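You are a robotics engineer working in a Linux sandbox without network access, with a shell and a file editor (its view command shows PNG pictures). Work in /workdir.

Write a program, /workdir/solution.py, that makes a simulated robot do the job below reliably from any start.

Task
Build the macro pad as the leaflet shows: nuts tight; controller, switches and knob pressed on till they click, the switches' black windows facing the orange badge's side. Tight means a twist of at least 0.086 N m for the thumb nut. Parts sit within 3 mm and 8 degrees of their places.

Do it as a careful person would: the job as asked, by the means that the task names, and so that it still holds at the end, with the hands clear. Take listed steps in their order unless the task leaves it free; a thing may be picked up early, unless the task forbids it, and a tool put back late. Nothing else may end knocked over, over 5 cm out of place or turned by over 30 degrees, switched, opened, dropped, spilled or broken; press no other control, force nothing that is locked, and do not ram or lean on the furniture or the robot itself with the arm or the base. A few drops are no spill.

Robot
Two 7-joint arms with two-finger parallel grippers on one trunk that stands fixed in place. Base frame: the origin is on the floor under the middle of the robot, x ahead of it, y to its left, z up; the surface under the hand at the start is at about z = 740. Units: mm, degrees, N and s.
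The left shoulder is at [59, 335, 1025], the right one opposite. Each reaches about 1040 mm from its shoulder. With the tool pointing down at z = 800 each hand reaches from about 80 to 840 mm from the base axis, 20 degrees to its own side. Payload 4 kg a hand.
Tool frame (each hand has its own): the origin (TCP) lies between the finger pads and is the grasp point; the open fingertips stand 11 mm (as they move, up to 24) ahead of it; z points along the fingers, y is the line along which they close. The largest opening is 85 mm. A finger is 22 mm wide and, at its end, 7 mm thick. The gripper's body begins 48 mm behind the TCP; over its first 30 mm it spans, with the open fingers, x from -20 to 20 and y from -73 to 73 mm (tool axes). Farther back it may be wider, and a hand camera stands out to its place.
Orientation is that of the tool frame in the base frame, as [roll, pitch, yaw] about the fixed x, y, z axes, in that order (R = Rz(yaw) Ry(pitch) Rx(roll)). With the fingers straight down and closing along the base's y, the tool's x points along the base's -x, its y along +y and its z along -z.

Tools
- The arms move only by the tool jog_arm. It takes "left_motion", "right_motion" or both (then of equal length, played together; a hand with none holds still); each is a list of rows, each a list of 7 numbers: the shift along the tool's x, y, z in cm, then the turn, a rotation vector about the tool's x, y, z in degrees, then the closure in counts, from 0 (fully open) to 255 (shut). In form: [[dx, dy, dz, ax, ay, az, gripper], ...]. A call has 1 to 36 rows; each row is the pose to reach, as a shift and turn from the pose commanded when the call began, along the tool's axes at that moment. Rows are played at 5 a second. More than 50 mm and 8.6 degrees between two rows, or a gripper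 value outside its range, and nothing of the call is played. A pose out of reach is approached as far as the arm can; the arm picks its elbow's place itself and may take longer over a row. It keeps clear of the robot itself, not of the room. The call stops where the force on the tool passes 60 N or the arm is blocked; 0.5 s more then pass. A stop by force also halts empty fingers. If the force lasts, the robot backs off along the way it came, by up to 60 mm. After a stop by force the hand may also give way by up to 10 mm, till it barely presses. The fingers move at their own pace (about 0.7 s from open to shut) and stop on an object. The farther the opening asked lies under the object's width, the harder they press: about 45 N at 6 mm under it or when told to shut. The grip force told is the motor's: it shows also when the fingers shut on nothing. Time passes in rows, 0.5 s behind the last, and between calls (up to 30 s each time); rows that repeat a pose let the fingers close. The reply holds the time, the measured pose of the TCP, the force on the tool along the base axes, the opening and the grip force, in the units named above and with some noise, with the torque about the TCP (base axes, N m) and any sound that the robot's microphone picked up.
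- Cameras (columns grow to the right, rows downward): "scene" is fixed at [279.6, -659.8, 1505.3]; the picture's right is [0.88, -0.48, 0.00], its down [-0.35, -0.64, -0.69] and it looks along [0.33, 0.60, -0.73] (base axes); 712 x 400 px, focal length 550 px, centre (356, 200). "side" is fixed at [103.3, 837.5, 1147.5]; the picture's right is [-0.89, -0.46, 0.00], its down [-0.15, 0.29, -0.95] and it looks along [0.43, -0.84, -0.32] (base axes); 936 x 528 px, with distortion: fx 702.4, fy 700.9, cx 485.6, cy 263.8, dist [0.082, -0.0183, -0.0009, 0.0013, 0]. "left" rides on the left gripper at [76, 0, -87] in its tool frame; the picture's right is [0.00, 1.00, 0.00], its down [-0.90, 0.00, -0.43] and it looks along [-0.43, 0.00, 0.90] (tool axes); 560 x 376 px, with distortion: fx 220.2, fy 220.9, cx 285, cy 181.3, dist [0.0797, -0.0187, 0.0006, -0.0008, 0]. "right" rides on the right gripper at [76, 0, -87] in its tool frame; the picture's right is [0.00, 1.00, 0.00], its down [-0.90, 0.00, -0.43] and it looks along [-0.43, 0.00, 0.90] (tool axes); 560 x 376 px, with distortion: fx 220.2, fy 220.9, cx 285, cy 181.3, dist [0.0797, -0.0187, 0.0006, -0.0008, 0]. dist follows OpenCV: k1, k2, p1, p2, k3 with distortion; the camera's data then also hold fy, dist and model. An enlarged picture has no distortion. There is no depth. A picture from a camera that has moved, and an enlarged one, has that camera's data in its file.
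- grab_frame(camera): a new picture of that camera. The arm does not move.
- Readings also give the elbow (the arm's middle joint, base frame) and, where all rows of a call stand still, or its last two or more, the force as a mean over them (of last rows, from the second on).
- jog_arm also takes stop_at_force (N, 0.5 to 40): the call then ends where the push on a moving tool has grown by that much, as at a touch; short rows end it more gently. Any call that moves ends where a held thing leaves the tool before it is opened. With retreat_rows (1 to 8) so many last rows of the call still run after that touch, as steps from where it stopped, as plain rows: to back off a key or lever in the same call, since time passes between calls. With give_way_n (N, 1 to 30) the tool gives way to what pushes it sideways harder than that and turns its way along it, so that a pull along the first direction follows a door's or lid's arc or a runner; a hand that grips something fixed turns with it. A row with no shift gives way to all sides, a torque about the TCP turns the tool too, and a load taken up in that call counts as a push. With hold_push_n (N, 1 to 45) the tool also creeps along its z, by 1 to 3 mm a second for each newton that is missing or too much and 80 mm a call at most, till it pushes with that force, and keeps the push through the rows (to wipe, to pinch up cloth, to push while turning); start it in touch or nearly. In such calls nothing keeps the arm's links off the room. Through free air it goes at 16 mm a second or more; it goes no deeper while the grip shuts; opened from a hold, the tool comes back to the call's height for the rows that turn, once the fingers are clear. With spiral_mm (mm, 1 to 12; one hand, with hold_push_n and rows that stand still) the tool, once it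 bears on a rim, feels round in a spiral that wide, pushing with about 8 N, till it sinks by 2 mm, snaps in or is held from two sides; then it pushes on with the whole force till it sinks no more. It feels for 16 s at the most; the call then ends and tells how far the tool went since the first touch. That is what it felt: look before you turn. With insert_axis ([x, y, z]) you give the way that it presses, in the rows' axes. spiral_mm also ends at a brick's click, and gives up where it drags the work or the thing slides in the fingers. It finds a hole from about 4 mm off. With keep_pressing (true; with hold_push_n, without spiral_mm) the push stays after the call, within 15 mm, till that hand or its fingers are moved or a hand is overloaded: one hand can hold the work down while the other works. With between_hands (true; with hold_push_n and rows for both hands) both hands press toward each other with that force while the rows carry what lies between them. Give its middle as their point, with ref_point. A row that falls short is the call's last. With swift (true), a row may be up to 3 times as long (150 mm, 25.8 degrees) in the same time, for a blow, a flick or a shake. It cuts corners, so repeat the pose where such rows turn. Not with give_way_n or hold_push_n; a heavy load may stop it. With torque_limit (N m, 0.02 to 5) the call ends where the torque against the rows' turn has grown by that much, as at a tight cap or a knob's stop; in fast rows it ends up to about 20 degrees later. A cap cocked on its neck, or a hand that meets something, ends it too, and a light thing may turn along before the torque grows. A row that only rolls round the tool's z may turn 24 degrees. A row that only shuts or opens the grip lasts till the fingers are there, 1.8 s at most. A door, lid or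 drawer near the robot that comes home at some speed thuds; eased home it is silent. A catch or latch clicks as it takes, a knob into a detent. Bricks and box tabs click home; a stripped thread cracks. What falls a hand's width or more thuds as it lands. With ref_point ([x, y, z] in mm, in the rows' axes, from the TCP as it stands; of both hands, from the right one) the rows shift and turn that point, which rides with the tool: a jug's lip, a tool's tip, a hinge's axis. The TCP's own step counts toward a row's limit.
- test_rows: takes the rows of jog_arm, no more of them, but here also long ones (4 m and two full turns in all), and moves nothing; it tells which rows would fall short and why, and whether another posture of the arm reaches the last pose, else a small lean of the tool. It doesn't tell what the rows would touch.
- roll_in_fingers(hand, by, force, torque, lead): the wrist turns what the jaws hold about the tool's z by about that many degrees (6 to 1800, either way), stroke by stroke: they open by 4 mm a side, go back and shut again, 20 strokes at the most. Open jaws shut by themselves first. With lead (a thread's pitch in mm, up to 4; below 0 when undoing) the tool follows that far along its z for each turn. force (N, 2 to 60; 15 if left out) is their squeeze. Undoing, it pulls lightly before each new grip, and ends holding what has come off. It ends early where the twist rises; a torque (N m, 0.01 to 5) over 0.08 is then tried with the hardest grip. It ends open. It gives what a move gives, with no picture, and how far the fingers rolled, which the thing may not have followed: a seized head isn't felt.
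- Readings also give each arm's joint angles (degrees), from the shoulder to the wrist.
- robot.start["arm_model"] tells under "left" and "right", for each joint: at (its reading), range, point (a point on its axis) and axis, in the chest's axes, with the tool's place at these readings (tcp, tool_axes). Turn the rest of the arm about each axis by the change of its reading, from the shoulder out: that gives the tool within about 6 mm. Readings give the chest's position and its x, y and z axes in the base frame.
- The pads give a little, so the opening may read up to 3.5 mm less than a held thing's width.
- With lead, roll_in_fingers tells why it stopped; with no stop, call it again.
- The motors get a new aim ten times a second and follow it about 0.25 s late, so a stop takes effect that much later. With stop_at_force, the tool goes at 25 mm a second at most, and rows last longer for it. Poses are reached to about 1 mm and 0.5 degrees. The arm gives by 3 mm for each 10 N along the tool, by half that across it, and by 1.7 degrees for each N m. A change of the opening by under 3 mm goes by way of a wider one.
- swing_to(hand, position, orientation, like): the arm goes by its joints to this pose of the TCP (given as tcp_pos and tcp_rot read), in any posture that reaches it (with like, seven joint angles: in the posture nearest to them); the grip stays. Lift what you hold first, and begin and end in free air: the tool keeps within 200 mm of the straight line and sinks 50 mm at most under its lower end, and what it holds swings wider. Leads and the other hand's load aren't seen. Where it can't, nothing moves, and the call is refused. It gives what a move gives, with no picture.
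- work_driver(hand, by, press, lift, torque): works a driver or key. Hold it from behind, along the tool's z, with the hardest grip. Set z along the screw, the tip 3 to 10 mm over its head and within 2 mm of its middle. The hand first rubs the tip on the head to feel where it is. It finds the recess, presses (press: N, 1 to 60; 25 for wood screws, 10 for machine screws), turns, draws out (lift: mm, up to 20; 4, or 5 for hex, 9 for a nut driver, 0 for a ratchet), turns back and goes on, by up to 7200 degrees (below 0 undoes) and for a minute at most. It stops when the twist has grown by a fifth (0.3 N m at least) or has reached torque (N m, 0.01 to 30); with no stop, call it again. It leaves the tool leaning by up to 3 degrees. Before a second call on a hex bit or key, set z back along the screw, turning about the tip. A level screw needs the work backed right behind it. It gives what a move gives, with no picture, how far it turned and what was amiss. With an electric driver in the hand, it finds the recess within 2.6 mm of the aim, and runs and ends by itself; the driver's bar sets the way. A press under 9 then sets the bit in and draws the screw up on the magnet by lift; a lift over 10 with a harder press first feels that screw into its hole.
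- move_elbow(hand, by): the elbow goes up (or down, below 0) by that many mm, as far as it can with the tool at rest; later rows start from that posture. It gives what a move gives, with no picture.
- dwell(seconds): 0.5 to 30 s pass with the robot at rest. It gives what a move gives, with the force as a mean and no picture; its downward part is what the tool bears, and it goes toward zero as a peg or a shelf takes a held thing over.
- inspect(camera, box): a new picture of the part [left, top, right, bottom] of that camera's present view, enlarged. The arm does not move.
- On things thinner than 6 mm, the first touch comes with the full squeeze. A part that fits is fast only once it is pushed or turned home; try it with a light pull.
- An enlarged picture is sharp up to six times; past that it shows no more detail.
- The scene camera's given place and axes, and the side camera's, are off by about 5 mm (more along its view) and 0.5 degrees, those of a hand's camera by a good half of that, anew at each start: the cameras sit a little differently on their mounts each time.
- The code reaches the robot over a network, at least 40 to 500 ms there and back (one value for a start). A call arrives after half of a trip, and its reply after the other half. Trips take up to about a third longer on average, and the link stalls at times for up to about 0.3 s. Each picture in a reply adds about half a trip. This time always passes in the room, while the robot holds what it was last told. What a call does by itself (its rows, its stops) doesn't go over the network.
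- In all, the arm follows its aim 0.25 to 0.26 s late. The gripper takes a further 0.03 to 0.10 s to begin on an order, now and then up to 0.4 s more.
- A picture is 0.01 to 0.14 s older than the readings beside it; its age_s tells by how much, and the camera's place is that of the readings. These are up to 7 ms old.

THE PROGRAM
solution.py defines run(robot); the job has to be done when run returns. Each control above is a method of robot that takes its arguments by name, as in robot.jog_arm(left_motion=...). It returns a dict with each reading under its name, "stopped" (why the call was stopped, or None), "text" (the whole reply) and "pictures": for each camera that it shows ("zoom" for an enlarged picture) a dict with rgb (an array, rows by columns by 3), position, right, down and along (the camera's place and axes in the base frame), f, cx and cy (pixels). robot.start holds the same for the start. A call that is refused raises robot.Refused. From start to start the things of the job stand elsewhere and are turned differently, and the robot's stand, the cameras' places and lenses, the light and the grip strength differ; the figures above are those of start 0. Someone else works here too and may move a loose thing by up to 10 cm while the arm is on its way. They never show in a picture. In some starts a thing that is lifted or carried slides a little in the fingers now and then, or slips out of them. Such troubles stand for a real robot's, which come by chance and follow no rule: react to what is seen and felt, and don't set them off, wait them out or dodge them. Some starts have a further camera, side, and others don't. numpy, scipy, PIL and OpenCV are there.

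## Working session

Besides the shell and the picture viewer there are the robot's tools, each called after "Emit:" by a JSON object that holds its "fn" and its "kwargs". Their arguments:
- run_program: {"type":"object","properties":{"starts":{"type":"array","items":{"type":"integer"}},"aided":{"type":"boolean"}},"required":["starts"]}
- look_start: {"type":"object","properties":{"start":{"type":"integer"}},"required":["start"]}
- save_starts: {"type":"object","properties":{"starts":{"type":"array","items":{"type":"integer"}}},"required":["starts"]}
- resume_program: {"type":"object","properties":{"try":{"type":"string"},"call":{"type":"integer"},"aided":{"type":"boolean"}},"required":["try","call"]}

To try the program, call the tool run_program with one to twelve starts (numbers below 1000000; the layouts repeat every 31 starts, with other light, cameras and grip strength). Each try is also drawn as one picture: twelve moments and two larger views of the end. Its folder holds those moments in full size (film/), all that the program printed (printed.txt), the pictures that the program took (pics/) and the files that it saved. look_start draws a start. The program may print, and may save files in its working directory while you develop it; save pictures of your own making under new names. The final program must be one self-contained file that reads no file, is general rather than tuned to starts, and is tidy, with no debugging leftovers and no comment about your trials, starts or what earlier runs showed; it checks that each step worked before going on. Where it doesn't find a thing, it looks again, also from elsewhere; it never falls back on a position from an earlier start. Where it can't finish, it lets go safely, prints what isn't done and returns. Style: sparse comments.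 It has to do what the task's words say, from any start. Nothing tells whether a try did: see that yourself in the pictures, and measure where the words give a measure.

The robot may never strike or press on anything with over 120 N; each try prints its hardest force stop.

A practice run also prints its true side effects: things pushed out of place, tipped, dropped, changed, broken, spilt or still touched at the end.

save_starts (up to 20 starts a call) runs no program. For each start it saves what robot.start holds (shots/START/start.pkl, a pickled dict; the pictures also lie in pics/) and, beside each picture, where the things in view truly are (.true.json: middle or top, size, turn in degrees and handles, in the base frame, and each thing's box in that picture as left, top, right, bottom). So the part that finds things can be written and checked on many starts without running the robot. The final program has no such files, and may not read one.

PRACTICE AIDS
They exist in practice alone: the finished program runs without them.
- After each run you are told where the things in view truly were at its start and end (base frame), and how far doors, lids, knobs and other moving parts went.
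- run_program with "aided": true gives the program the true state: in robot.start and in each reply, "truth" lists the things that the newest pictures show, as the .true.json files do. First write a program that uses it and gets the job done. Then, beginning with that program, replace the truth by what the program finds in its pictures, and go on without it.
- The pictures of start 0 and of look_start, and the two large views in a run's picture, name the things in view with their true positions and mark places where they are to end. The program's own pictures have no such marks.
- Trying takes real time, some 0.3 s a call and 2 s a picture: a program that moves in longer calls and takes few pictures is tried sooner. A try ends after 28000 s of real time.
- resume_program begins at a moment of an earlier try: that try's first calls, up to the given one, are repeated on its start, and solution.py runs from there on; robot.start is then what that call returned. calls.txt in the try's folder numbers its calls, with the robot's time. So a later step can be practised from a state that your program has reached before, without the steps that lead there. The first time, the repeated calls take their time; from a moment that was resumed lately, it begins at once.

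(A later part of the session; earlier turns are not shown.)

```bash
cd /workdir && cat src/f_hands.py dev/dbg.py dev/go.sh dev/mk.sh dev/log.sh dev/ed.py
```

```text
# ---------------------------------------------------------------- moving about the table

class Hands:
    """Both arms over the table: only one is out at a time."""

    def __init__(self, robot):
        self.link = Link(robot)
        self.arms = [Arm(self.link, "left"), Arm(self.link, "right")]
        self.table = 740.0
        self.out = set(self.arms)
        self.chart = self.pad = None
        self.missed = []

    def park(self, arm):
        self.go(arm, Pose(arm.shoulder + vec(300, 110 * arm.side, 0), tool_down(20 * arm.side)).at_height(self.table + 190))
        self.out.discard(arm)

    def clear_of_cards(self, arm, pose, opening):
        points = [finger_points(opening)[:30], body_points(opening)] + ([arm.held(arm.load.corners)] if arm.load else [])
        points = pose(np.vstack(points))
        return self.chart is None or bool((self.chart.card_height(points, 8) < np.maximum(points[:, 2] - self.table, 0)).all())

    def allows(self, arm, pose, opening=85.0):
        if not (arm.reaches(pose) and arm.reaches(self.over(pose))):
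            return False
        body = pose(body_points(opening))
        least = 18 if self.pad is None else np.where(beyond(self.pad, body) < 20, 38, 18)
        return bool((body[:, 2] > self.table + least).all()) and self.clear_of_cards(arm, pose, opening)

    def over(self, pose):
        return pose.at_height(max(pose.p[2], self.table + 88))

    def effort(self, arm, pose, start=None):
        """About how many seconds the way there takes."""
        start = start or arm.aim
        return max(norm(pose.p - start.p) / 45, abs(arm.twist(pose) - arm.twist(start)) / 8) / 5

    def go(self, arm, goal, grip=None, rest=0):
        """Goes up, across and down; round the cards where they are in the way."""
        way = [goal]
        if norm((goal.p - arm.aim.p)[:2]) > 8 or norm(rotvec(goal.R @ arm.aim.R.T)) > 10:
            begin, end = self.over(arm.aim), self.over(goal)
            way = [begin, end, goal]
            if not all(self.clear_of_cards(arm, q, arm.grip) for q in arm.path(begin, end)[:-1]):
                way[1:1] = [q.moved(EX * min(0, 620 - q.p[0])) for q in (begin, end)]
            way = [q for q, before in zip(way, [arm.aim] + way) if norm(q.p - before.p) > 1.5 or norm(q.R - before.R) > 0.02]
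        arm.move(*way[:-1], goal, grip=grip, rest=rest)

    def travel(self, arm, goal, grip=None, rest=0):
        for other in self.out - {arm}:
            self.park(other)
        self.out = {arm}
        self.go(arm, goal, grip, rest)

    def cheapest(self, arm, options, opening=85.0):
        """The allowed pose with the least cost among (cost, pose) pairs, or None."""
        return next((pose for _, pose in sorted(options, key=lambda option: option[0]) if self.allows(arm, pose, opening)), None)

    def peek(self, arm, point, zoom, unlike=None, turned=0):
        """A close picture of the point: from above, or else from another angle than a given picture."""
        options = []
        for by, lean, x in product(range(0, 360, 20), (0, 10, 20, 32), (76, 50, 25, 0, -25)):
            R = tool_down(split_tool(arm.aim.R)[0] + by, lean)
            pose = Pose(point - R @ vec(x, 0, 78 + lean), R)
            sight = point - pose(CAM_AT)
            miss = angle(sight, -EZ)
            if unlike:
                miss = abs(angle(sight, point - unlike.pos) - 32) + max(miss - 42, 0)
            options.append((miss / 6 + abs(wrap(by - turned)) / 40 + lean / 20, pose))
        pose = self.cheapest(arm, options)
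        if pose is None:
            raise Setback(f"the {arm.name} camera cannot get a view of {point.round()}")
        self.travel(arm, pose, 85, rest=2)
        return arm.look(point, zoom)

    def handiest(self, *points):
        """The arm that gets to these points most easily."""
        def strain(arm):
            far = max(norm((point - arm.shoulder)[:2]) for point in points)
            return max(far, 640) - 25 * (self.out == {arm}) - 0.05 * arm.side * points[0][1]
        return min(self.arms, key=strain)

    def survey(self):
        """Both hands sweep the table with their cameras."""
        for arm in self.arms:
            if arm.aim.p[2] < self.table + 150 or arm.side * arm.aim.p[1] < 100:
                self.park(arm)
            arm.untangle()
        self.out = set(self.arms)
        rows, views = ((400, 0), (590, 0), (715, 18)), []
        for (x, lean), ys in [(row, (340, -110)) for row in rows] + [(row, (110, -340)) for row in rows[::-1]]:
            goals = [Pose((x, y, self.table + 210), tool_down(0, lean)) for y in ys]
            paths = [arm.path(arm.aim, goal) for arm, goal in zip(self.arms, goals)]
            n = max(map(len, paths)) + 2
            reply = self.link.do("jog_arm", **{f"{arm.name}_motion": arm.rows((path + path[-1:] * n)[:n], [85] * n)
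                                               for arm, path in zip(self.arms, paths)})
            for arm, goal in zip(self.arms, goals):
                arm.aim, arm.grip = goal, 85.0
                if reply["stopped"] or "short by" in reply["text"]:
                    arm.resync()
                views.append(arm.look(None, 1.77))
        for arm in self.arms if self.chart is None else ():
            own = [view for view in views if view.hand == arm.name]
            arm.white = white_gains(own)
            for view in own:
                view.balance(arm.white)
        self.chart = Chart(self.table, views)

    def bare_spot(self, near, room, arms, avoid=(), span=np.zeros(3)):
        """The spot nearest to a point with that much bare table round it (and round a line of that half span), and its cost."""
        grid = self.chart.grid[::3, ::3]
        lack = 0
        for points in (grid + span * t for t in ((-1, -0.5, 0, 0.5, 1) if span.any() else (0,))):
            lack += np.maximum(room - self.chart.room[self.chart.cell(points)], 0) + np.maximum(370 - points[..., 0], 0)
            for arm in arms:
                lack += np.maximum(np.abs(np.linalg.norm((points - arm.shoulder)[..., :2], axis=-1) - 510) - 130, 0)
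            for point, distance in avoid:
                lack += np.maximum(distance - np.linalg.norm((points - point)[..., :2], axis=-1), 0)
        cost = np.linalg.norm((grid - near)[..., :2], axis=-1) + 40 * lack
        return vec(*grid[np.unravel_index(cost.argmin(), cost.shape)][:2], self.table), float(cost.min())

    def calibrate(self, arm):
        """Touches the table at a bare spot, then works out how the camera sits from the table's grain."""
        avoid = [(tool.p, 70) for tool in self.missed]
        spot = self.bare_spot(vec(440, 100 * arm.side, 0), 60, [arm], avoid)[0]
        ahead = bearing(spot - arm.shoulder)
        start = Pose(spot + EZ * 50, tool_down(ahead + arm.side * 10))
        self.missed.append(start)
        self.travel(arm, start, grip=0)
        if not arm.feel(start.raised(-45), 3, 4) or abs(arm.pose.p[2] - tip_ahead(0) - self.table) > 3 * len(self.missed):
            raise Setback("the table is not where it should be")
        self.table = arm.pose.p[2] - tip_ahead(0)
        spot = vec(*spot[:2], self.table)
        arm.move(arm.aim.raised(50))
        views = []
        for yaw, lean, at in [(10, 0, (0, 0, 70)), (10, 0, (85, 35, 70)), (10, 18, (10, 0, 85)),
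                              (100, 0, (30, -35, 70)), (190, 0, (0, 0, 70)), (190, 0, (80, 0, 120))]:
            R = tool_down(ahead + arm.side * yaw, lean)
            arm.move(Pose(spot - R @ at, R), grip=85, rest=2)
            views.append(arm.look(spot, 2))
        mount = solve_mount(views, spot, self.table)
        note("table", self.table, "mount", mount)
        if mount is None:
            raise Setback("the table's grain did not show the camera's place")
        arm.mount, self.missed = mount, []
        for view in self.chart.views:
            if view.hand == arm.name:
                view.mount(mount)
        self.chart = Chart(self.table, self.chart.views)

    def choose(self, arm, grips, clutter, onward):
        """The grip that costs least, counting crowding, earlier misses and the way on from a final grip."""
        best, least = None, math.inf
        for grip in sorted(grips, key=lambda grip: grip.cost):
            opening = grip.width + SPARE_OPENING
            if grip.cost >= least:
                break
            if not self.allows(arm, grip.tool, opening):
                continue
            misses = sum(norm(tool.p - grip.tool.p) < 7 and abs(tool.R[:, 1] @ grip.tool.R[:, 1]) > 0.95 for tool in self.missed)
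            cost = grip.cost + self.effort(arm, grip.tool) + 20 * misses + 80 * clutter.cost(grip.tool(finger_points(opening)))
            if grip.final and cost < least:
                cost += onward(grip)
            if cost < least:
                best, least = grip, cost
        if best is None:
            raise Setback(f"the {arm.name} hand has no way to take hold")
        note("grip", arm.name, "final" if best.final else "moving", "cost", float(best.cost), float(least), "lean", lean_of(best.tool), "at", best.point, "crowd", clutter.cost(best.tool(finger_points(best.width + SPARE_OPENING))))
        return best

    def take(self, arm, thing, pose, grip):
        tool, opening = grip.tool, grip.width + SPARE_OPENING
        back = unit(EZ - tool.R[:, 1] * tool.R[2, 1])
        self.missed.append(tool)
        self.travel(arm, tool.moved(back * 27), opening, rest=1)
        met = arm.feel(tool.moved(-4 * back * grip.grounded), 3.5, 4.5)
        short = float((arm.pose.p - tool.p) @ back)
        if short < 2.5 or not met:
            if not met and not grip.grounded:
                arm.settle(tool, 0.9, 2, tool.R[:, 1])
            short = float((arm.pose.p - tool.p) @ back)
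            arm.set_grip(max(grip.width - 10, 0), 3)
        note("took", met, short, "opening", arm.opening, "force", arm.read("grip_force"), "off", tool.inv()(arm.pose.p))
        if short >= 2.5 or abs(arm.opening - grip.width) > (1.6 if grip.final and grip.width < 20 else 3.5):
            arm.set_grip(opening)
            arm.move(arm.aim.moved(back * 27))
            raise Setback(f"the fingers did not get the {thing.name}")
        arm.load, arm.held = thing, arm.pose.inv() @ pose
        if grip.final or thing in SHAPES:
            arm.held = squeezed(arm.held, grip.point, thing in (NUT, KNOB))
        arm.move(arm.aim.moved(back * 14), step=7)
        if not arm.holds():
            raise Setback(f"the {thing.name} slipped out of the fingers")
        self.missed.pop()

    def let_go(self, arm, by=SPARE_OPENING):
        arm.load = None
        arm.set_grip(min(arm.opening + by, 85), 2)
        arm.move(arm.aim.moved(unit(EZ - arm.aim.R[:, 1] * arm.aim.R[2, 1]) * 16), step=8)

    def set_down(self, arm, tool, above):
        self.travel(arm, tool.raised(above))
        arm.feel(tool.raised(-6), 2.5, 4.5)
        note("set down", float(arm.pose.p[2] - tool.p[2]), "lean", lean_of(tool), "opening", arm.opening)
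        self.let_go(arm)

import pickle, time, os
np.set_printoptions(precision=2, suppress=True, linewidth=170)
_n=[0]
def save_view(v,tag=''):
    d={k:x for k,x in v.__dict__.items() if k not in('cache','tool','rgb')}
    d['png']=cv2.imencode('.png',v.rgb)[1]
    if v.tool is not None: d['tool']=(v.tool.p,v.tool.R)
    d['tag']=tag; d['n']=_n[0]; _n[0]+=1; v.n=d['n']
    with open('views.pkl','ab') as f: pickle.dump(d,f)
    return v
def load_views(path):
    out=[]
    with open(path,'rb') as f:
        while True:
            try: d=pickle.load(f)
            except EOFError: return out
            v=View.__new__(View); v.__dict__.update(d); v.rgb=cv2.imdecode(d['png'],1); v.cache={}
            v.tool=Pose(*d['tool']) if 'tool' in d else None
            out.append(v)
def extra(r):
    return ' | '.join(l for l in r['text'].split('\n') if not l.startswith(('time:','left_','right_','chest','left joints','right joints')))
def show(a,tag=''):
    r=a.link.last; h=a.name
    print(tag,'t',r['time'],'p',r[h+'_tcp_pos'],'r',r[h+'_tcp_rot'],'F',a.force,'T',r[h+'_ft_torque'],'o',r[h+'_opening'],'g',r[h+'_grip_force'],extra(r)[:400])
Pose.__repr__=lambda s:f"<{s.p} tilt {s.tilt:.1f} yaw {s.yaw:.1f}>"

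_calls=[0]; _link=[None]
def note(*a):
    t=_link[0].last['time'] if _link[0] else 0
    print(f'[{_calls[0]} {t:.0f}s]',*[round(x,2) if isinstance(x,float) else x for x in a],flush=True)
_do=Link.do
def _do2(self,control,**a):
    _link[0]=self
    _calls[0]+=1
    if self.last['time']>_LIMIT[0]: _LIMIT[0]=1e9; raise Stop()
    r=_do(self,control,**a)
    if 'left the tool' in r['text']: note('   SLIP',extra(r)[:80],[self.last[h+'_tcp_pos'] for h in('left','right')])
    if 'short by' in r['text'] or 'out of reach' in r['text']: note('   SHORT',extra(r)[:300])
    elif r.get('sound') or r.get('sounds') or 'sound' in r['text'] or 'heard' in r['text']: note('   SOUND',extra(r)[:200])
    return r
Link.do=_do2
_look=Arm.look
def _look2(self,*a,**k):
    v=_look(self,*a,**k); save_view(v,sys._getframe(1).f_code.co_name+'<'+sys._getframe(2).f_code.co_name); return v
import sys
Arm.look=_look2

def revive(robot,start):
    d=pickle.load(open(f'/workdir/shots/{start%31}/start.pkl','rb'))
    robot.start={**d,**robot.start,'pictures':d['pictures']}

import traceback
def trouble_text(t):
    return str(t) if isinstance(t,Setback) else traceback.format_exc()
_STOP=[99]
def _named():
    return {**{s.name:s for s in SHAPES+PLATES+[BASE]},**{'slot:'+s.name:s for s in SLOTS}}
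def _plain(o):
    if isinstance(o,Slot): return ('@','slot:'+o.name)
    if isinstance(o,(Shape,Sheet)): return ('@',o.name)
    if isinstance(o,Arm): return ('@',o.name)
    if isinstance(o,View):
        d={k:v for k,v in o.__dict__.items() if k not in('cache','rgb')}; d['cache']={}
        return ('view',_plain(d),cv2.imencode('.png',o.rgb)[1])
    if isinstance(o,dict): return ('dict',[(_plain(k),_plain(v)) for k,v in o.items()])
    if isinstance(o,(list,set,tuple)): return (type(o).__name__,[_plain(v) for v in o])
    if isinstance(o,(Pose,Chart,Sighting)): return ('obj',type(o).__name__,_plain({k:v for k,v in o.__dict__.items() if k not in('grid',)}))
    if isinstance(o,np.ndarray) and o.size>1e4: return ('big',o.astype(np.float16))
    return o
def _back(o,names):
    if not isinstance(o,tuple): return o
    if o[0]=='@': return names[o[1]]
    if o[0]=='big': return o[1].astype(np.float32)
    if o[0]=='dict': return {_back(k,names):_back(v,names) for k,v in o[1]}
    if o[0]=='view':
        v=View.__new__(View); v.__dict__.update(_back(o[1],names)); v.rgb=cv2.imdecode(o[2],1); return v
    if o[0]=='obj':
        c=globals()[o[1]]; v=c.__new__(c); v.__dict__.update(_back(o[2],names))
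        if c is Chart: v.grid=level_grid((600,0),v.table+8,v.STEP,401,621)
        return v
    return {'list':list,'set':set,'tuple':tuple}[o[0]](_back(v,names) for v in o[1])
class Stop(BaseException): pass
_chart=[None,None]
def checkpoint(job,k):
    d={a:b for a,b in job.__dict__.items() if a not in('link','arms','chart')}
    arms=[{a:b for a,b in arm.__dict__.items() if a not in('link',)} for arm in job.arms]
    for a in arms: a['lens']={**a['lens'],'rgb':np.zeros((376,560,3),np.uint8)[:,:,:1]}
    if job.chart is not None and job.chart is not _chart[0]:
        _chart[:]=job.chart,f'chart_{k}.pkl'; pickle.dump(_plain(job.chart),open(_chart[1],'wb'))
    lens=[a.pop('lens') for a in arms]
    pickle.dump((_plain(d),_plain(arms),[{**l,'rgb':None} for l in lens],_chart[1],_plain(job.chart.sightings) if job.chart else None,_calls[0],_n[0]),open(f'state_{k}.pkl','wb'))
    if k>=_STOP[0]: raise Stop()
    return f'call {_calls[0]}'
def restore(robot,run,k):
    d,arms,lens,chart,sightings,calls,n=pickle.load(open(f'/workdir/runs/{run}/state_{k}.pkl','rb'))
    robot.start={**robot.start,'pictures':{h:{**l,'rgb':np.zeros((376,560,3),np.uint8)} for h,l in zip(('left','right'),lens)}}
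    if 'left_tcp_pos' not in robot.start: robot.start={**robot.start,**robot.dwell(seconds=0.5),'pictures':robot.start['pictures']}; calls+=1
    robot.start.setdefault('chest position',[0,0,1024.8])
    job=Builder(robot); names={**_named(),**{a.name:a for a in job.arms}}
    job.__dict__.update(_back(d,names))
    for a,b in zip(job.arms,_back(arms,names)): a.__dict__.update(b)
    job.chart=_back(pickle.load(open(f'/workdir/runs/{run}/{chart}','rb')),names); job.chart.sightings=_back(sightings,names)
    _calls[0]=calls; _link[0]=job.link
    return job
_LIMIT=[2600]; _SKIP=set()
_persist=Builder.persist
def _persist2(self,name,step):
    return True if name in _SKIP else _persist(self,name,step)
Builder.persist=_persist2
def dev_run(robot,stop=99,resume=None,limit=2600,skip=()):
    _STOP[0]=stop; _LIMIT[0]=limit; _SKIP.update(skip)
    job=restore(robot,*resume) if resume else Builder(robot)
    try: print('LEFT',job.build(resume[1] if resume else 0))
    except Stop: pass
    job.finish(); note('END'); print(' '*1900)
#!/bin/bash
# usage: go.sh "args to dev_run"  e.g. go.sh "stop=9,limit=900,skip=['thumb nut 2']"
cd /workdir
echo "def run(robot): dev_run(robot,$1)" > /tmp/main.py; dev/mk.sh /tmp/main.py
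#!/bin/bash
cd /workdir; cat src/*.py dev/dbg.py "$@" > solution.py; python3 -m pyflakes solution.py 2>/dev/null | head; python3 -c "import ast;ast.parse(open('/workdir/solution.py').read())"
#!/bin/bash
# usage: log.sh RUN_startN [pattern]
grep -v "^  *File\|^    \|^ *$\| chart (" /workdir/runs/$1/printed.txt | grep -E "${2:-.}" | cut -c1-${3:-170}
def rep(p,a,b,n=1):
    p='/workdir/src/'+p; s=open(p).read()
    assert s.count(a)>=1,(p,a)
    assert n==0 or s.count(a)==n,(p,a,s.count(a))
    open(p,'w').write(s.replace(a,b))
def between(p,a,b,new):
    p='/workdir/src/'+p; s=open(p).read()
    i=s.index(a); j=s.index(b,i+1)
    open(p,'w').write(s[:i]+new+s[j:])
```

```bash
cd /workdir && sed -n 1,275p src/g_job.py
```

```text
# ---------------------------------------------------------------- the stack of plates

class Stacker(Hands):
    def __init__(self, robot):
        super().__init__(robot)
        self.stack, self.mounted = [], []
        self.loose, self.berths = {}, []

    def blockers(self):
        return [(self.pad @ slot.pose, slot.shape.solids) for slot in self.mounted]

    def locate(self, sheet):
        """Where the chart shows a plate that is not yet on the stack."""
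        if sheet not in self.loose:
            others = [self.locate(plate) for plate in PLATES] if sheet is BASE else [self.pad]
            self.loose[sheet] = self.chart.find_sheet(sheet, [pose for pose in others if pose])
        return self.loose[sheet]

    def view_ends(self, arm, sheet, pose):
        ends = sorted((pose((x, 0, sheet.thick)) for x in (-52, 52)), key=lambda p: norm(p - arm.aim.p))
        return [self.peek(arm, end, 2.6) for end in ends]

    def measure(self, arm, sheet, guess):
        """The pose of a plate from a rough guess, and the pictures that showed it."""
        if guess is None:
            raise Setback(f"the {sheet.name} is not in sight")
        views = self.view_ends(arm, sheet, guess)
        level = guess.level().at_height(self.table)
        starts, doubt = [guess] + [level.raised(z) for z in (0, 7, 13, 24)], (9, 9, 5, 6, 6, 9)
        if sheet is BASE:
            starts, doubt = [level], (9, 9, 0.3, 0.2, 0.2, 9)
        found = []
        for shift in (0, 10, -10):
            fits = [refine(sheet, start, views, (6, 4, 2.5, 1.5, 0.8, 0.5), (start, doubt)) for q in starts for start in [q @ Pose(EX * shift)]]
            pose = max(fits, key=lambda fit: fit[1])[0]
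            found += [refine(sheet, start, views, (1.5, 0.8, 0.5), (start, doubt)) for start in (pose, flipped(pose))]
            pose, score = max(found, key=lambda fit: fit[1])
            if score > 0.85:
                break
        note(sheet.name, pose, "scores", [round(fit[1], 2) for fit in found], "from guess", pose.p - guess.p)
        if score < 0.6:
            raise Setback(f"the {sheet.name} is not where it was seen")
        return pose, views

    def take_sheet(self, arm, sheet, pose, views, onward=lambda grip: math.inf):
        clutter = Clutter(views, pose(sheet.corners), self.table, 115)
        for other, at in self.loose.items():
            if at and other is not sheet:
                clutter.add_plate(at, other.thick)
        if self.pad:
            clutter.add_plate(self.pad, self.stack[-1].seat + self.stack[-1].thick)
        grip = self.choose(arm, sheet_grips(sheet, pose, self.table), clutter, onward)
        self.take(arm, sheet, pose, grip)
        self.loose.pop(sheet, None)
        if pose.tilt < 2.5 and abs(pose.p[2] - self.table - RACK) < 2 and all(norm(pose.p - berth.p) > 30 for berth in self.berths):
            self.berths.append(pose.level().at_height(self.table + RACK))
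        return grip

    def put_sheet_aside(self, arm):
        """Lays the held plate where one lay on the rack, or else on bare table."""
        sheet, now = arm.load, arm.pose @ arm.held
        near = vec(470, 0, 0) if sheet is BASE else self.pad.p + EY * 120 * arm.side
        arms = self.arms if sheet is BASE else {arm, self.handiest(self.pad.p)}
        places = []
        for by in range(-90, 91, 15):
            R = rz(now.yaw + by)
            spot, cost = self.bare_spot(near, 52 if sheet is BASE else 46, arms, span=R[:, 0] * 72)
            places.append((cost + abs(by), Pose(spot, R)))
        others = [self.locate(plate) for plate in PLATES if plate not in self.stack and plate is not sheet]
        for berth in self.berths if sheet is not BASE else ():
            if all(beyond(other, berth(box(80, 20, (0,)))).min() > 10 for other in others if other):
                places += [(abs(wrap(at.yaw - now.yaw)) / 3 + norm(at.p - arm.shoulder) / 2 - 600, at) for at in (berth, flipped(berth))]
        options = []
        for cost, at in places:
            awkward = sum(not arm.reaches(at @ Pose(EZ * 20, tool_down(way))) for way in (0, 180))
            options.append((cost + (0, 60, 900)[awkward], at @ arm.held.inv()))
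        tool = self.cheapest(arm, options, arm.opening)
        if tool is None:
            raise Setback(f"there is no room for the {sheet.name}")
        self.set_down(arm, tool, 45)
        self.loose[sheet] = tool @ arm.held
        self.chart.occupy(self.loose[sheet])

    def cover_of(self, arm, sheet, pose):
        """Another plate that lies over this one, with its pose and pictures."""
        points = pose(level_grid((0, 0), sheet.thick / 2, 4, 47, 15).reshape(-1, 3))
        for other in PLATES:
            guess = None if other is sheet or other in self.stack else self.locate(other)
            if guess and beyond(guess, points).min() < 5:
                try:
                    at, views = self.measure(arm, other, guess)
                except Setback:
                    continue
                self.loose[other] = at
                shared = points[beyond(at, points) < 1.5]
                if len(shared) and at.inv()(shared)[:, 2].mean() < other.thick / 2:
                    return other, at, views
        return None

    def uncover(self, sheet, *also):
        """Measures a loose plate, after moving aside any that lies over it."""
        for _ in PLATES:
            guess = self.locate(sheet)
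            arm = self.handiest(guess.p, *also) if guess else None
            pose, views = self.measure(arm, sheet, guess)
            self.loose[sheet] = pose
            cover = self.cover_of(arm, sheet, pose)
            if not cover:
                return arm, pose, views
            self.take_sheet(arm, *cover)
            self.put_sheet_aside(arm)
        raise Setback(f"the {sheet.name} stays covered")

    def place_base(self):
        """Finds the base, and brings it nearer if either hand could not work on it."""
        for _ in range(3):
            arm = self.handiest(self.locate(BASE).p) if self.locate(BASE) else None
            pose, views = self.measure(arm, BASE, self.locate(BASE))
            ends = pose([(-70, 0, 0), (70, 0, 0)])
            if all(norm((end - hand.shoulder)[:2]) < 706 for end in ends for hand in self.arms) and ends[:, 0].min() > 315:
                self.follow_pad(views, pose)
                self.stack.append(BASE)
                del self.loose[BASE]
                return
            self.take_sheet(arm, BASE, pose, views)
            self.put_sheet_aside(arm)
        raise Setback("the base is still out of reach")

    def follow_pad(self, views, pose):
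        """Takes the pad's pose from that of its top plate and from the studs' tips."""
        pad = pose.level().at_height(self.table)
        if not self.mounted:
            pad = refine(Flat(STUD_TIPS), pad, views, (0.9, 0.6), (pad, (0.4, 0.4, 0.05, 0.02, 0.02, 0.3)))[0].level()
        self.pad = pad.at_height(self.table)

    def find_pad(self):
        """Measures the pad anew, and returns the pictures."""
        top = self.stack[-1]
        arm, guess = self.handiest(self.pad.p), self.pad.raised(top.seat)
        views = self.view_ends(arm, top, guess)
        pose, score = refine(top, guess, views, (3, 2, 1.2, 0.7, 0.5), (guess, (3, 3, 0.2, 0.1, 0.1, 2)), self.blockers())
        note("pad", guess.inv() @ pose, score)
        if score < 0.5:
            pose, views = self.measure(arm, top, self.chart.find_sheet(top))
        self.follow_pad(views, pose)
        return views

    def beside_pad(self, arm, tool):
        options = [self.over(tool).moved(self.pad.R[:, 1] * y) for y in (-78, 78)]
        return self.cheapest(arm, [(self.effort(arm, q) - min(self.chart.room[self.chart.cell(q.p)], 40) / 20, q) for q in options], arm.opening)

    def check_held_plate(self, arm):
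        """Corrects the held plate's pose by a picture, and makes sure that the pad is still beside it."""
        sheet, guess, camera = arm.load, arm.pose @ arm.held, View(arm.lens, arm)
        end = min((1, -1), key=lambda end: norm(guess(EX * 92 * end) - camera.pos) + 1000 * (camera.margin(camera.project(guess(EX * 92 * end))) < 8))
        view = arm.look(guess(EX * 62 * end), 1.4)
        fits = []
        for x, pitch in ((0, 0), (0, 6), (0, -6), (5, 0), (-5, 0), (0, 14), (0, -14)):
            start = guess @ Pose((x, 0, 0), turn([0, pitch, 0]))
            fits.append(refine(sheet, start, [view], (3, 2, 1.2, 0.7, 0.5), (start, (4, 1, 2, 1, 4, 1.5))))
            if fits[-1][1] > 0.9:
                break
        pose, score = max(fits, key=lambda fit: fit[1])
        top, below = self.stack[-1], self.pad.raised(self.stack[-1].seat)
        seen, clear = refine(top, below, [view], (3, 1.5, 0.8), (below, (3, 3, 0.2, 0.1, 0.1, 2)), [(pose, sheet.solids)])
        note("held", guess.inv() @ pose, score, len(fits), "pad", below.inv() @ seen, clear, "view", view.n)
        if score < 0.6:
            return False
        arm.held = arm.pose.inv() @ pose
        if clear < 0.4 or norm(seen.p - below.p) > 3:
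            raise Setback("the pad is not where it was")
        return True

    def lower_plate(self, arm, sheet):
        """Brings the held plate onto the studs and tells whether it went on."""
        for _ in range(3):
            seat = self.pad.raised(sheet.seat)
            stage = self.beside_pad(arm, seat @ arm.held.inv())
            if stage is None:
                return False
            self.travel(arm, stage, rest=2)
            if not self.check_held_plate(arm):
                return False
            tool = seat @ arm.held.inv()
            if not self.allows(arm, tool, arm.opening):
                return False
            hover = tool.raised(STUD_TOP + 3 - sheet.seat)
            self.travel(arm, hover.raised(8))
            arm.move(hover, step=4)
            self.align(arm, hover)
            met = arm.feel(tool.raised(2.5), 4, 2.5)
            note("lowered", met, seat.inv() @ arm.pose @ arm.held)
            if (arm.pose @ arm.held).p[2] - self.table < STUD_TOP - 3:
                self.let_go(arm)
                return True
            arm.move(hover.raised(6), step=5)
        raise Setback(f"the {sheet.name} did not go onto the studs")

    @staticmethod
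    def align(arm, goal):
        """Nudges the tool until the holes at both ends of its plate are over the studs."""
        for _ in range(5):
            off, spin = (goal.p - arm.pose.p) * vec(1, 1, 0), rotvec(goal.R @ arm.pose.R.T)
            if norm(off) + abs(spin[2]) * 1.43 <= 0.55:
                return
            arm.play([Pose(arm.aim.p + 0.7 * off, turn(0.7 * spin) @ arm.aim.R)] * 2)

    def press_at(self, arm, point, force):
        """Presses down with shut fingers; returns the height at which they stopped, and whether something clicked."""
        tool = self.cheapest(arm, [(self.effort(arm, q), q) for way in (90, -90)
                                   for q in [Pose(point + EZ * tip_ahead(0), tool_down(self.pad.yaw + way))]], 0)
        if tool is None:
            raise Setback("the place to press is out of reach")
        self.travel(arm, tool.raised(22), grip=0)
        arm.move(tool.raised(8), step=5)
        arm.feel(tool.raised(-10), force, 2.5)
        result = arm.pose.p[2] - tool.p[2], "snap" in self.link.last["text"]
        arm.move(arm.aim.raised(20))
        return result

    def check_plate(self, arm, sheet):
        seat = self.pad.raised(sheet.seat)
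        for _ in range(3):
            views = self.view_ends(arm, sheet, seat)
            starts = [seat @ Pose((0, 0, z), turn([0, pitch, 0])) for z, pitch in ((0, 0), (4, 0), (4, 3), (4, -3))]
            pose, score = max((refine(sheet, start, views, (2, 1.2, 0.7, 0.5), (start, (2, 2, 3, 3, 3, 2))) for start in starts), key=lambda fit: fit[1])
            ends = np.array([(-80, 0, sheet.thick), (80, 0, sheet.thick)])
            off = pose(ends) - seat(ends)
            note("laid", seat.inv() @ pose, score, "ends", off[:, 2])
            if score < 0.6 or np.abs(off[:, :2]).max() > 2.5 or off[:, 2].min() < -2.5:
                break
            if off[:, 2].max() < 1.6:
                self.stack.append(sheet)
                self.follow_pad(views, pose)
                return
            self.press_at(arm, pose(ends)[off[:, 2].argmax()], 6)
        raise Setback(f"the {sheet.name} does not lie flat on the stack")

    def lay_plate(self, sheet):
        for _ in range(4):
            arm, pose, views = self.uncover(sheet, self.pad.p)

            def onward(grip):
                tool = self.pad.raised(sheet.seat) @ pose.inv() @ grip.tool
                return self.effort(arm, tool, grip.tool) if self.allows(arm, tool, grip.width) and self.beside_pad(arm, tool) else math.inf

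            if self.take_sheet(arm, sheet, pose, views, onward).final and self.lower_plate(arm, sheet):
                return self.check_plate(arm, sheet)
            self.put_sheet_aside(arm)
        raise Setback(f"the {sheet.name} could not be held for laying")


# ---------------------------------------------------------------- the small parts

class Builder(Stacker):
    def __init__(self, robot):
        super().__init__(robot)
        self.doubted = []

    def examine(self, arm, sighting, wanted, visits):
        """Looks closely at a sighting: the merit, shape and pose of what lies there, and the picture from above."""
        point, odds = sighting.point, sighting.odds
        above = self.peek(arm, point, 3.2, turned=90 * bool(visits))
        seen = min(spot_things(above, point[2] - 10), key=lambda s: norm(s.point - point), default=None)
        if seen and norm(seen.point - point) < sighting.leeway:
            point, odds = seen.point, seen.odds
        aslant = self.peek(arm, point, 3.6, unlike=above)
        rivals = sorted((shape for shape in odds if shape is not wanted and odds[shape] > 0.2), key=lambda shape: -odds[shape])
        ranked = identify([wanted] + rivals[:2], point, [above, aslant], self.table)
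        note("examined", point, [(round(m, 2), s.name) for m, s, _ in ranked], ranked[0][2], "views", above.n)
        score, shape, pose = max(ranked, key=lambda rank: rank[0] + 0.03 * (rank[1] is wanted))
        if pose.tilt < 5:
            pose = Pose(pose(shape.middle) - pose.level().R @ shape.middle, pose.level().R)
```

```bash
cd /workdir && sed -n 275,540p src/g_job.py
```

```text
            pose = Pose(pose(shape.middle) - pose.level().R @ shape.middle, pose.level().R)
        gap = pose(shape.corners)[:, 2].min() - self.table
        return score, shape, pose.raised(-gap) if gap < 1.5 else pose, above

    def find_part(self, slot):
        wanted, place = slot.shape, (self.pad @ slot.pose).p

        def promise(sighting):
            return sighting.odds.get(wanted, 0) * (1 - norm(sighting.point - place) / 3000)

        while True:
            sighting = max(self.chart.sightings, key=promise, default=None)
            if sighting is None or promise(sighting) < 0.03:
                raise Setback(f"no {wanted.name} is in sight")
            arm = self.handiest(sighting.point, place)
            visits = sum(norm(point - sighting.point) < 15 for point in self.doubted)
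            self.doubted.append(sighting.point)
            odds, sighting.odds[wanted] = sighting.odds[wanted], 0
            score, shape, pose, above = self.examine(arm, sighting, wanted, visits)
            if any(norm((self.pad @ done.pose).p - pose.p) < 3 for done in self.mounted):
                sighting.odds = {}
            elif score < max(0.78 - 0.06 * visits, 0.62):
                sighting.odds[wanted] = min(odds, 1) * 0.5 * ramp(score, 0.45, 0.8) * (shape is wanted)
            elif shape is wanted:
                self.doubted.pop()
                self.chart.sightings.remove(sighting)
                return arm, pose, above
            else:
                sighting.odds = {shape: 1.0}

    def mounting_turn(self, arm, slot, held):
        """The tool's orientation in which the held part goes into its slot."""
        target = self.pad @ slot.pose
        if slot.shape is NUT:
            return tool_down(bearing(target.p - arm.shoulder) + arm.side * 150)
        if slot.shape is KNOB:
            ways = [Pose(target.p + EZ * 30, tool_down(target.yaw + way)) for way in (0, 180)]
            return min(ways, key=lambda tool: abs(arm.twist(tool) - 140)).R
        return target.R @ held.R.T.round()

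    def stage(self, arm, R, point):
        """A pose from which the camera sees the point from above and the held part against bare table."""
        options = []
        for x, y in product((76, 56, 36, 10, -15), (0, 20, -20, 38, -38, 56, -56)):
            pose = self.over(Pose(point - R @ vec(x, y, 0), R))
            behind = pose((-40, 0, 88))
            crowd = max(18 - beyond(self.pad, behind), 0) + max(16 - self.chart.room[self.chart.cell(behind)], 0) / 10
            options.append((math.hypot(76 - x, y) / 25 + crowd, pose))
        return self.cheapest(arm, options, 20)

    def check_held(self, arm):
        """Corrects the held part's pose by a picture, and tells whether it still sits as it was taken."""
        shape, guess = arm.load, arm.pose @ arm.held
        view = arm.look(guess(shape.middle), 4.5)
        pose, score = refine(shape, guess, [view], (2.5, 1.5, 1.0, 0.6, 0.4), (guess, (1.5, 1.5, 0.3, 3, 3, 0.1 if shape.round else 2)))
        held = arm.pose.inv() @ pose
        shift, tilt = held(shape.hold.tips) - arm.held(shape.hold.tips), angle(held.R[:, 2], -EZ)
        note("held", shift, "tilt", tilt, "score", score, "agree", agreement(shape, pose, view), "view", view.n)
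        arm.held = held
        return arm.holds() and norm(shift) < 1.6 and tilt < 7 and score > 0.3

    def find_slot(self, arm, slot):
        view = arm.look((self.pad @ slot.pose).p, 2.8)
        top = self.pad.raised(PLATES[-1].seat)
        pose, score = refine(PLATES[-1], top, [view], (2.5, 1.5, 0.8, 0.5), (top, (2, 2, 0.1, 0.1, 0.1, 1)), self.blockers())
        note("slot", slot.name, top.inv() @ pose, score, "view", view.n)
        if score < 0.3:
            raise Setback("the pad is not where it was")
        self.pad = pad = pose.level().at_height(self.table)
        if slot.marks:
            pad, score = refine(slot.marks, pad, [view], (0.8, 0.5), (pad, (0.4, 0.4, 0.05, 0.02, 0.02, 0.02)))
            note("marks", self.pad.inv()(pad.p), score)
        return pad @ slot.pose

    def mount(self, arm, slot):
        """Brings the held part into its slot and tells whether it is fast there."""
        hold = slot.shape.hold
        for attempt in range(3):
            stage = self.stage(arm, self.mounting_turn(arm, slot, arm.held), (self.pad @ slot.pose).p)
            if stage is None:
                return False
            self.travel(arm, stage, rest=2)
            if not self.check_held(arm):
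                return False
            target = self.find_slot(arm, slot)
            R = self.mounting_turn(arm, slot, arm.held)
            tool = Pose(target.p - R @ arm.held.p, R)
            self.travel(arm, tool.raised(hold.hover + 7))
            for search in (False, attempt > 0):
                arm.move(tool.raised(hold.hover), step=3.5)
                arm.settle(tool)
                if self.screw_on(arm, tool, target, search) if slot.shape is NUT else self.press_on(arm, tool, target, search):
                    return True
                arm.move(arm.aim.raised(3), step=3)
        return False

    def feel_for_hole(self, arm, force):
        arm.play([arm.aim] * 2, hold_push_n=force, spiral_mm=2.5)
        note("spiral", extra(self.link.last))

    def press_on(self, arm, tool, target, search):
        shape = arm.load
        for force in (8, 16, 28):
            arm.feel(tool.raised(-8), force, 2)
            note("pressed", force, tool.inv()(arm.pose.p) * vec(1, 1, -1), arm.force)
            if search and force == 8 and arm.pose.p[2] - tool.p[2] > shape.hold.rim:
                self.feel_for_hole(arm, 10)
            clicked, height = "snap" in self.link.last["text"], arm.pose.p[2] - tool.p[2]
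            if clicked or height > shape.hold.rim:
                break
        if not clicked and height > 2.5:
            return False
        self.let_go(arm, 3.2)
        if not clicked:
            height, clicked = self.press_at(arm, target((0, 0, shape.hold.top)), 30)
            note("pressed with the fingertips", float(height), clicked)
            if not clicked and abs(height) > 1:
                raise Setback(f"the {shape.name} did not click home")
        return True

    def screw_on(self, arm, tool, target, search):
        met = arm.feel(tool.raised(1), 3, 1.5)
        note("nut at", met, tool.inv()(arm.pose.p) * vec(1, 1, -1))
        if search and arm.pose.p[2] - tool.p[2] > NUT.hold.rim:
            self.feel_for_hole(arm, 6)
        if not met or arm.pose.p[2] - tool.p[2] > NUT.hold.rim:
            return False
        arm.load, rolled, tight = None, 0.0, False
        while not tight and rolled < 3400:
            reply = self.link.do("roll_in_fingers", hand=arm.name, by=1800, force=15, lead=0.7, torque=0.2)
            arm.resync()
            arm.grip = arm.opening
            rolled += max(abs(reply["fingers rolled"]), 300)
            tight = "torque asked" in reply["text"] and rolled > 1200
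            note("rolled", rolled, tool.inv()(arm.pose.p) * vec(1, 1, -1), extra(reply))
            arm.move(Pose((*tool.p[:2], arm.aim.p[2]), arm.aim.R))
        arm.move(arm.aim.raised(25))
        arm.move(Pose(arm.aim.p, tool.R))
        height = self.press_at(arm, target((0, 0, NUT.hold.top)), 3)[0]
        note("nut top", float(height))
        if not tight or abs(height) > 1.2:
            raise Setback("the thumb nut did not come tight")
        return True

    def put_part_aside(self, arm, arms):
        """Sets the held part down on bare table, as upright as the wrist can."""
        shape, held = arm.load, arm.held
        lean = righting_lean(held.R[:, 2])[0]
        avoid = [(s.point, 48) for s in self.chart.sightings] + [(self.pad((x, 0, 0)), 100) for x in (-60, 0, 60)]
        spot = self.bare_spot((arm.aim.p + self.pad.p) / 2, 45, arms, avoid)[0]
        options = []
        for yaw, share in product(range(0, 360, 15), (1, 0.9, 0.75, 0.5)):
            R = tool_down(yaw, lean * share)
            tool = Pose(spot - R @ held(shape.middle), R)
            tool = tool.raised(self.table - (tool @ held)(shape.corners)[:, 2].min())
            awkward = sum(not arm.reaches(grip.tool) for grip in final_grips(shape, (tool @ held).level(), 0)) if not shape.round else 0
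            options.append((self.effort(arm, tool) + 3 * awkward + abs(lean) * (1 - share) * 2, tool))
        tool = self.cheapest(arm, options, arm.opening + SPARE_OPENING)
        if tool is None:
            raise Setback(f"there is no room for the {shape.name}")
        self.set_down(arm, tool, 16)
        self.chart.sightings.append(Sighting(spot + EZ * 10, {shape: 2.0}, 0, 35))

    def fit_part(self, slot):
        shape = slot.shape
        for _ in range(7):
            arm, pose, above = self.find_part(slot)
            clutter = Clutter([above], pose(shape.corners), self.table, 45)
            clutter.add_plate(self.pad, DECK)
            floor = max(pose(shape.corners)[:, 2].min(), self.table)
            place = (self.pad @ slot.pose).p

            def onward(grip):
                held = grip.tool.inv() @ pose
                R = self.mounting_turn(arm, slot, held)
                tool = Pose(place - R @ held.p, R)
                return self.effort(arm, tool, grip.tool) if arm.reaches(tool, 3) and arm.reaches(self.over(tool)) and self.stage(arm, R, place) else math.inf

            grip = self.choose(arm, [*final_grips(shape, pose, floor), *moving_grips(shape, pose, floor)], clutter, onward)
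            self.take(arm, shape, pose, grip)
            if grip.final and self.mount(arm, slot):
                self.mounted.append(slot)
                return
            self.put_part_aside(arm, {arm, self.handiest(place)})
        raise Setback(f"the {slot.name} did not go into its place")

    def take_stock(self):
        """Surveys the table and the pad afresh."""
        self.survey()
        self.loose = {}
        if self.pad is None:
            return
        views = self.find_pad()
        self.chart.sightings = [s for s in self.chart.sightings if beyond(self.pad, s.point) > 7 and abs(s.point[1]) < 490]
        for view in views if self.stack[-1] is PLATES[-1] else ():
            for seen in spot_things(view, self.table + 17):
                at = self.pad.inv()(seen.point)
                near = min(SLOTS, key=lambda slot: norm((at - slot.pose.p)[:2]))
                if norm((at - near.pose.p)[:2]) < (15 if near.shape is CONTROLLER else 6):
                    seen.odds = {} if near in self.mounted else {shape: odds for shape, odds in seen.odds.items() if shape in (YELLOW, NUT, KNOB)}
                seen.odds = {shape: 3 * odds for shape, odds in seen.odds.items() if odds > 0.4}
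                if seen.odds and beyond(self.pad, seen.point) < 12 and all(norm((seen.point - s.point)[:2]) > 10 for s in self.chart.sightings):
                    note("stray", at, {shape.name: round(odds, 2) for shape, odds in seen.odds.items()})
                    self.chart.sightings.append(seen)

    def free_hands(self):
        for arm in self.arms:
            arm.resync()
            if arm.load and arm.holds():
                if arm.load in SHAPES:
                    self.put_part_aside(arm, [arm])
                else:
                    self.put_sheet_aside(arm)
            arm.load = None

    def steps(self):
        yield "survey of the table", self.survey
        for arm in self.arms:
            yield f"calibration of the {arm.name} camera", partial(self.calibrate, arm)
        yield BASE.name, self.place_base
        for sheet in PLATES:
            yield sheet.name, partial(self.lay_plate, sheet)
        yield "survey of the small parts", self.take_stock
        for slot in SLOTS:
            yield slot.name, partial(self.fit_part, slot)

    def persist(self, name, step):
        for attempt in range(8):
            try:
                if attempt:
                    self.free_hands()
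                    self.take_stock()
                step()
                return True
            except Exception as trouble:
                print(f"{name}: {trouble}")
                note("TROUBLE", trouble_text(trouble))
        return False

    def build(self, first=0):
        """Does the steps in their order and returns the names of those that are not done."""
        steps = list(self.steps())
        for k, (name, step) in list(enumerate(steps))[first:]:
            note("STEP", k, name, checkpoint(self, k))
            if not self.persist(name, step):
                return [name for name, _ in steps[k:]]
        return []

    def finish(self):
        for action in (self.free_hands, *(partial(self.park, arm) for arm in self.arms)):
            try:
                action()
            except Setback as trouble:
                print(f"While clearing the hands: {trouble}")


def run(robot):
    builder = Builder(robot)
    left = builder.build()
    builder.finish()
    print("Not done: " + ", ".join(left) if left else "The macro pad is built.")
```

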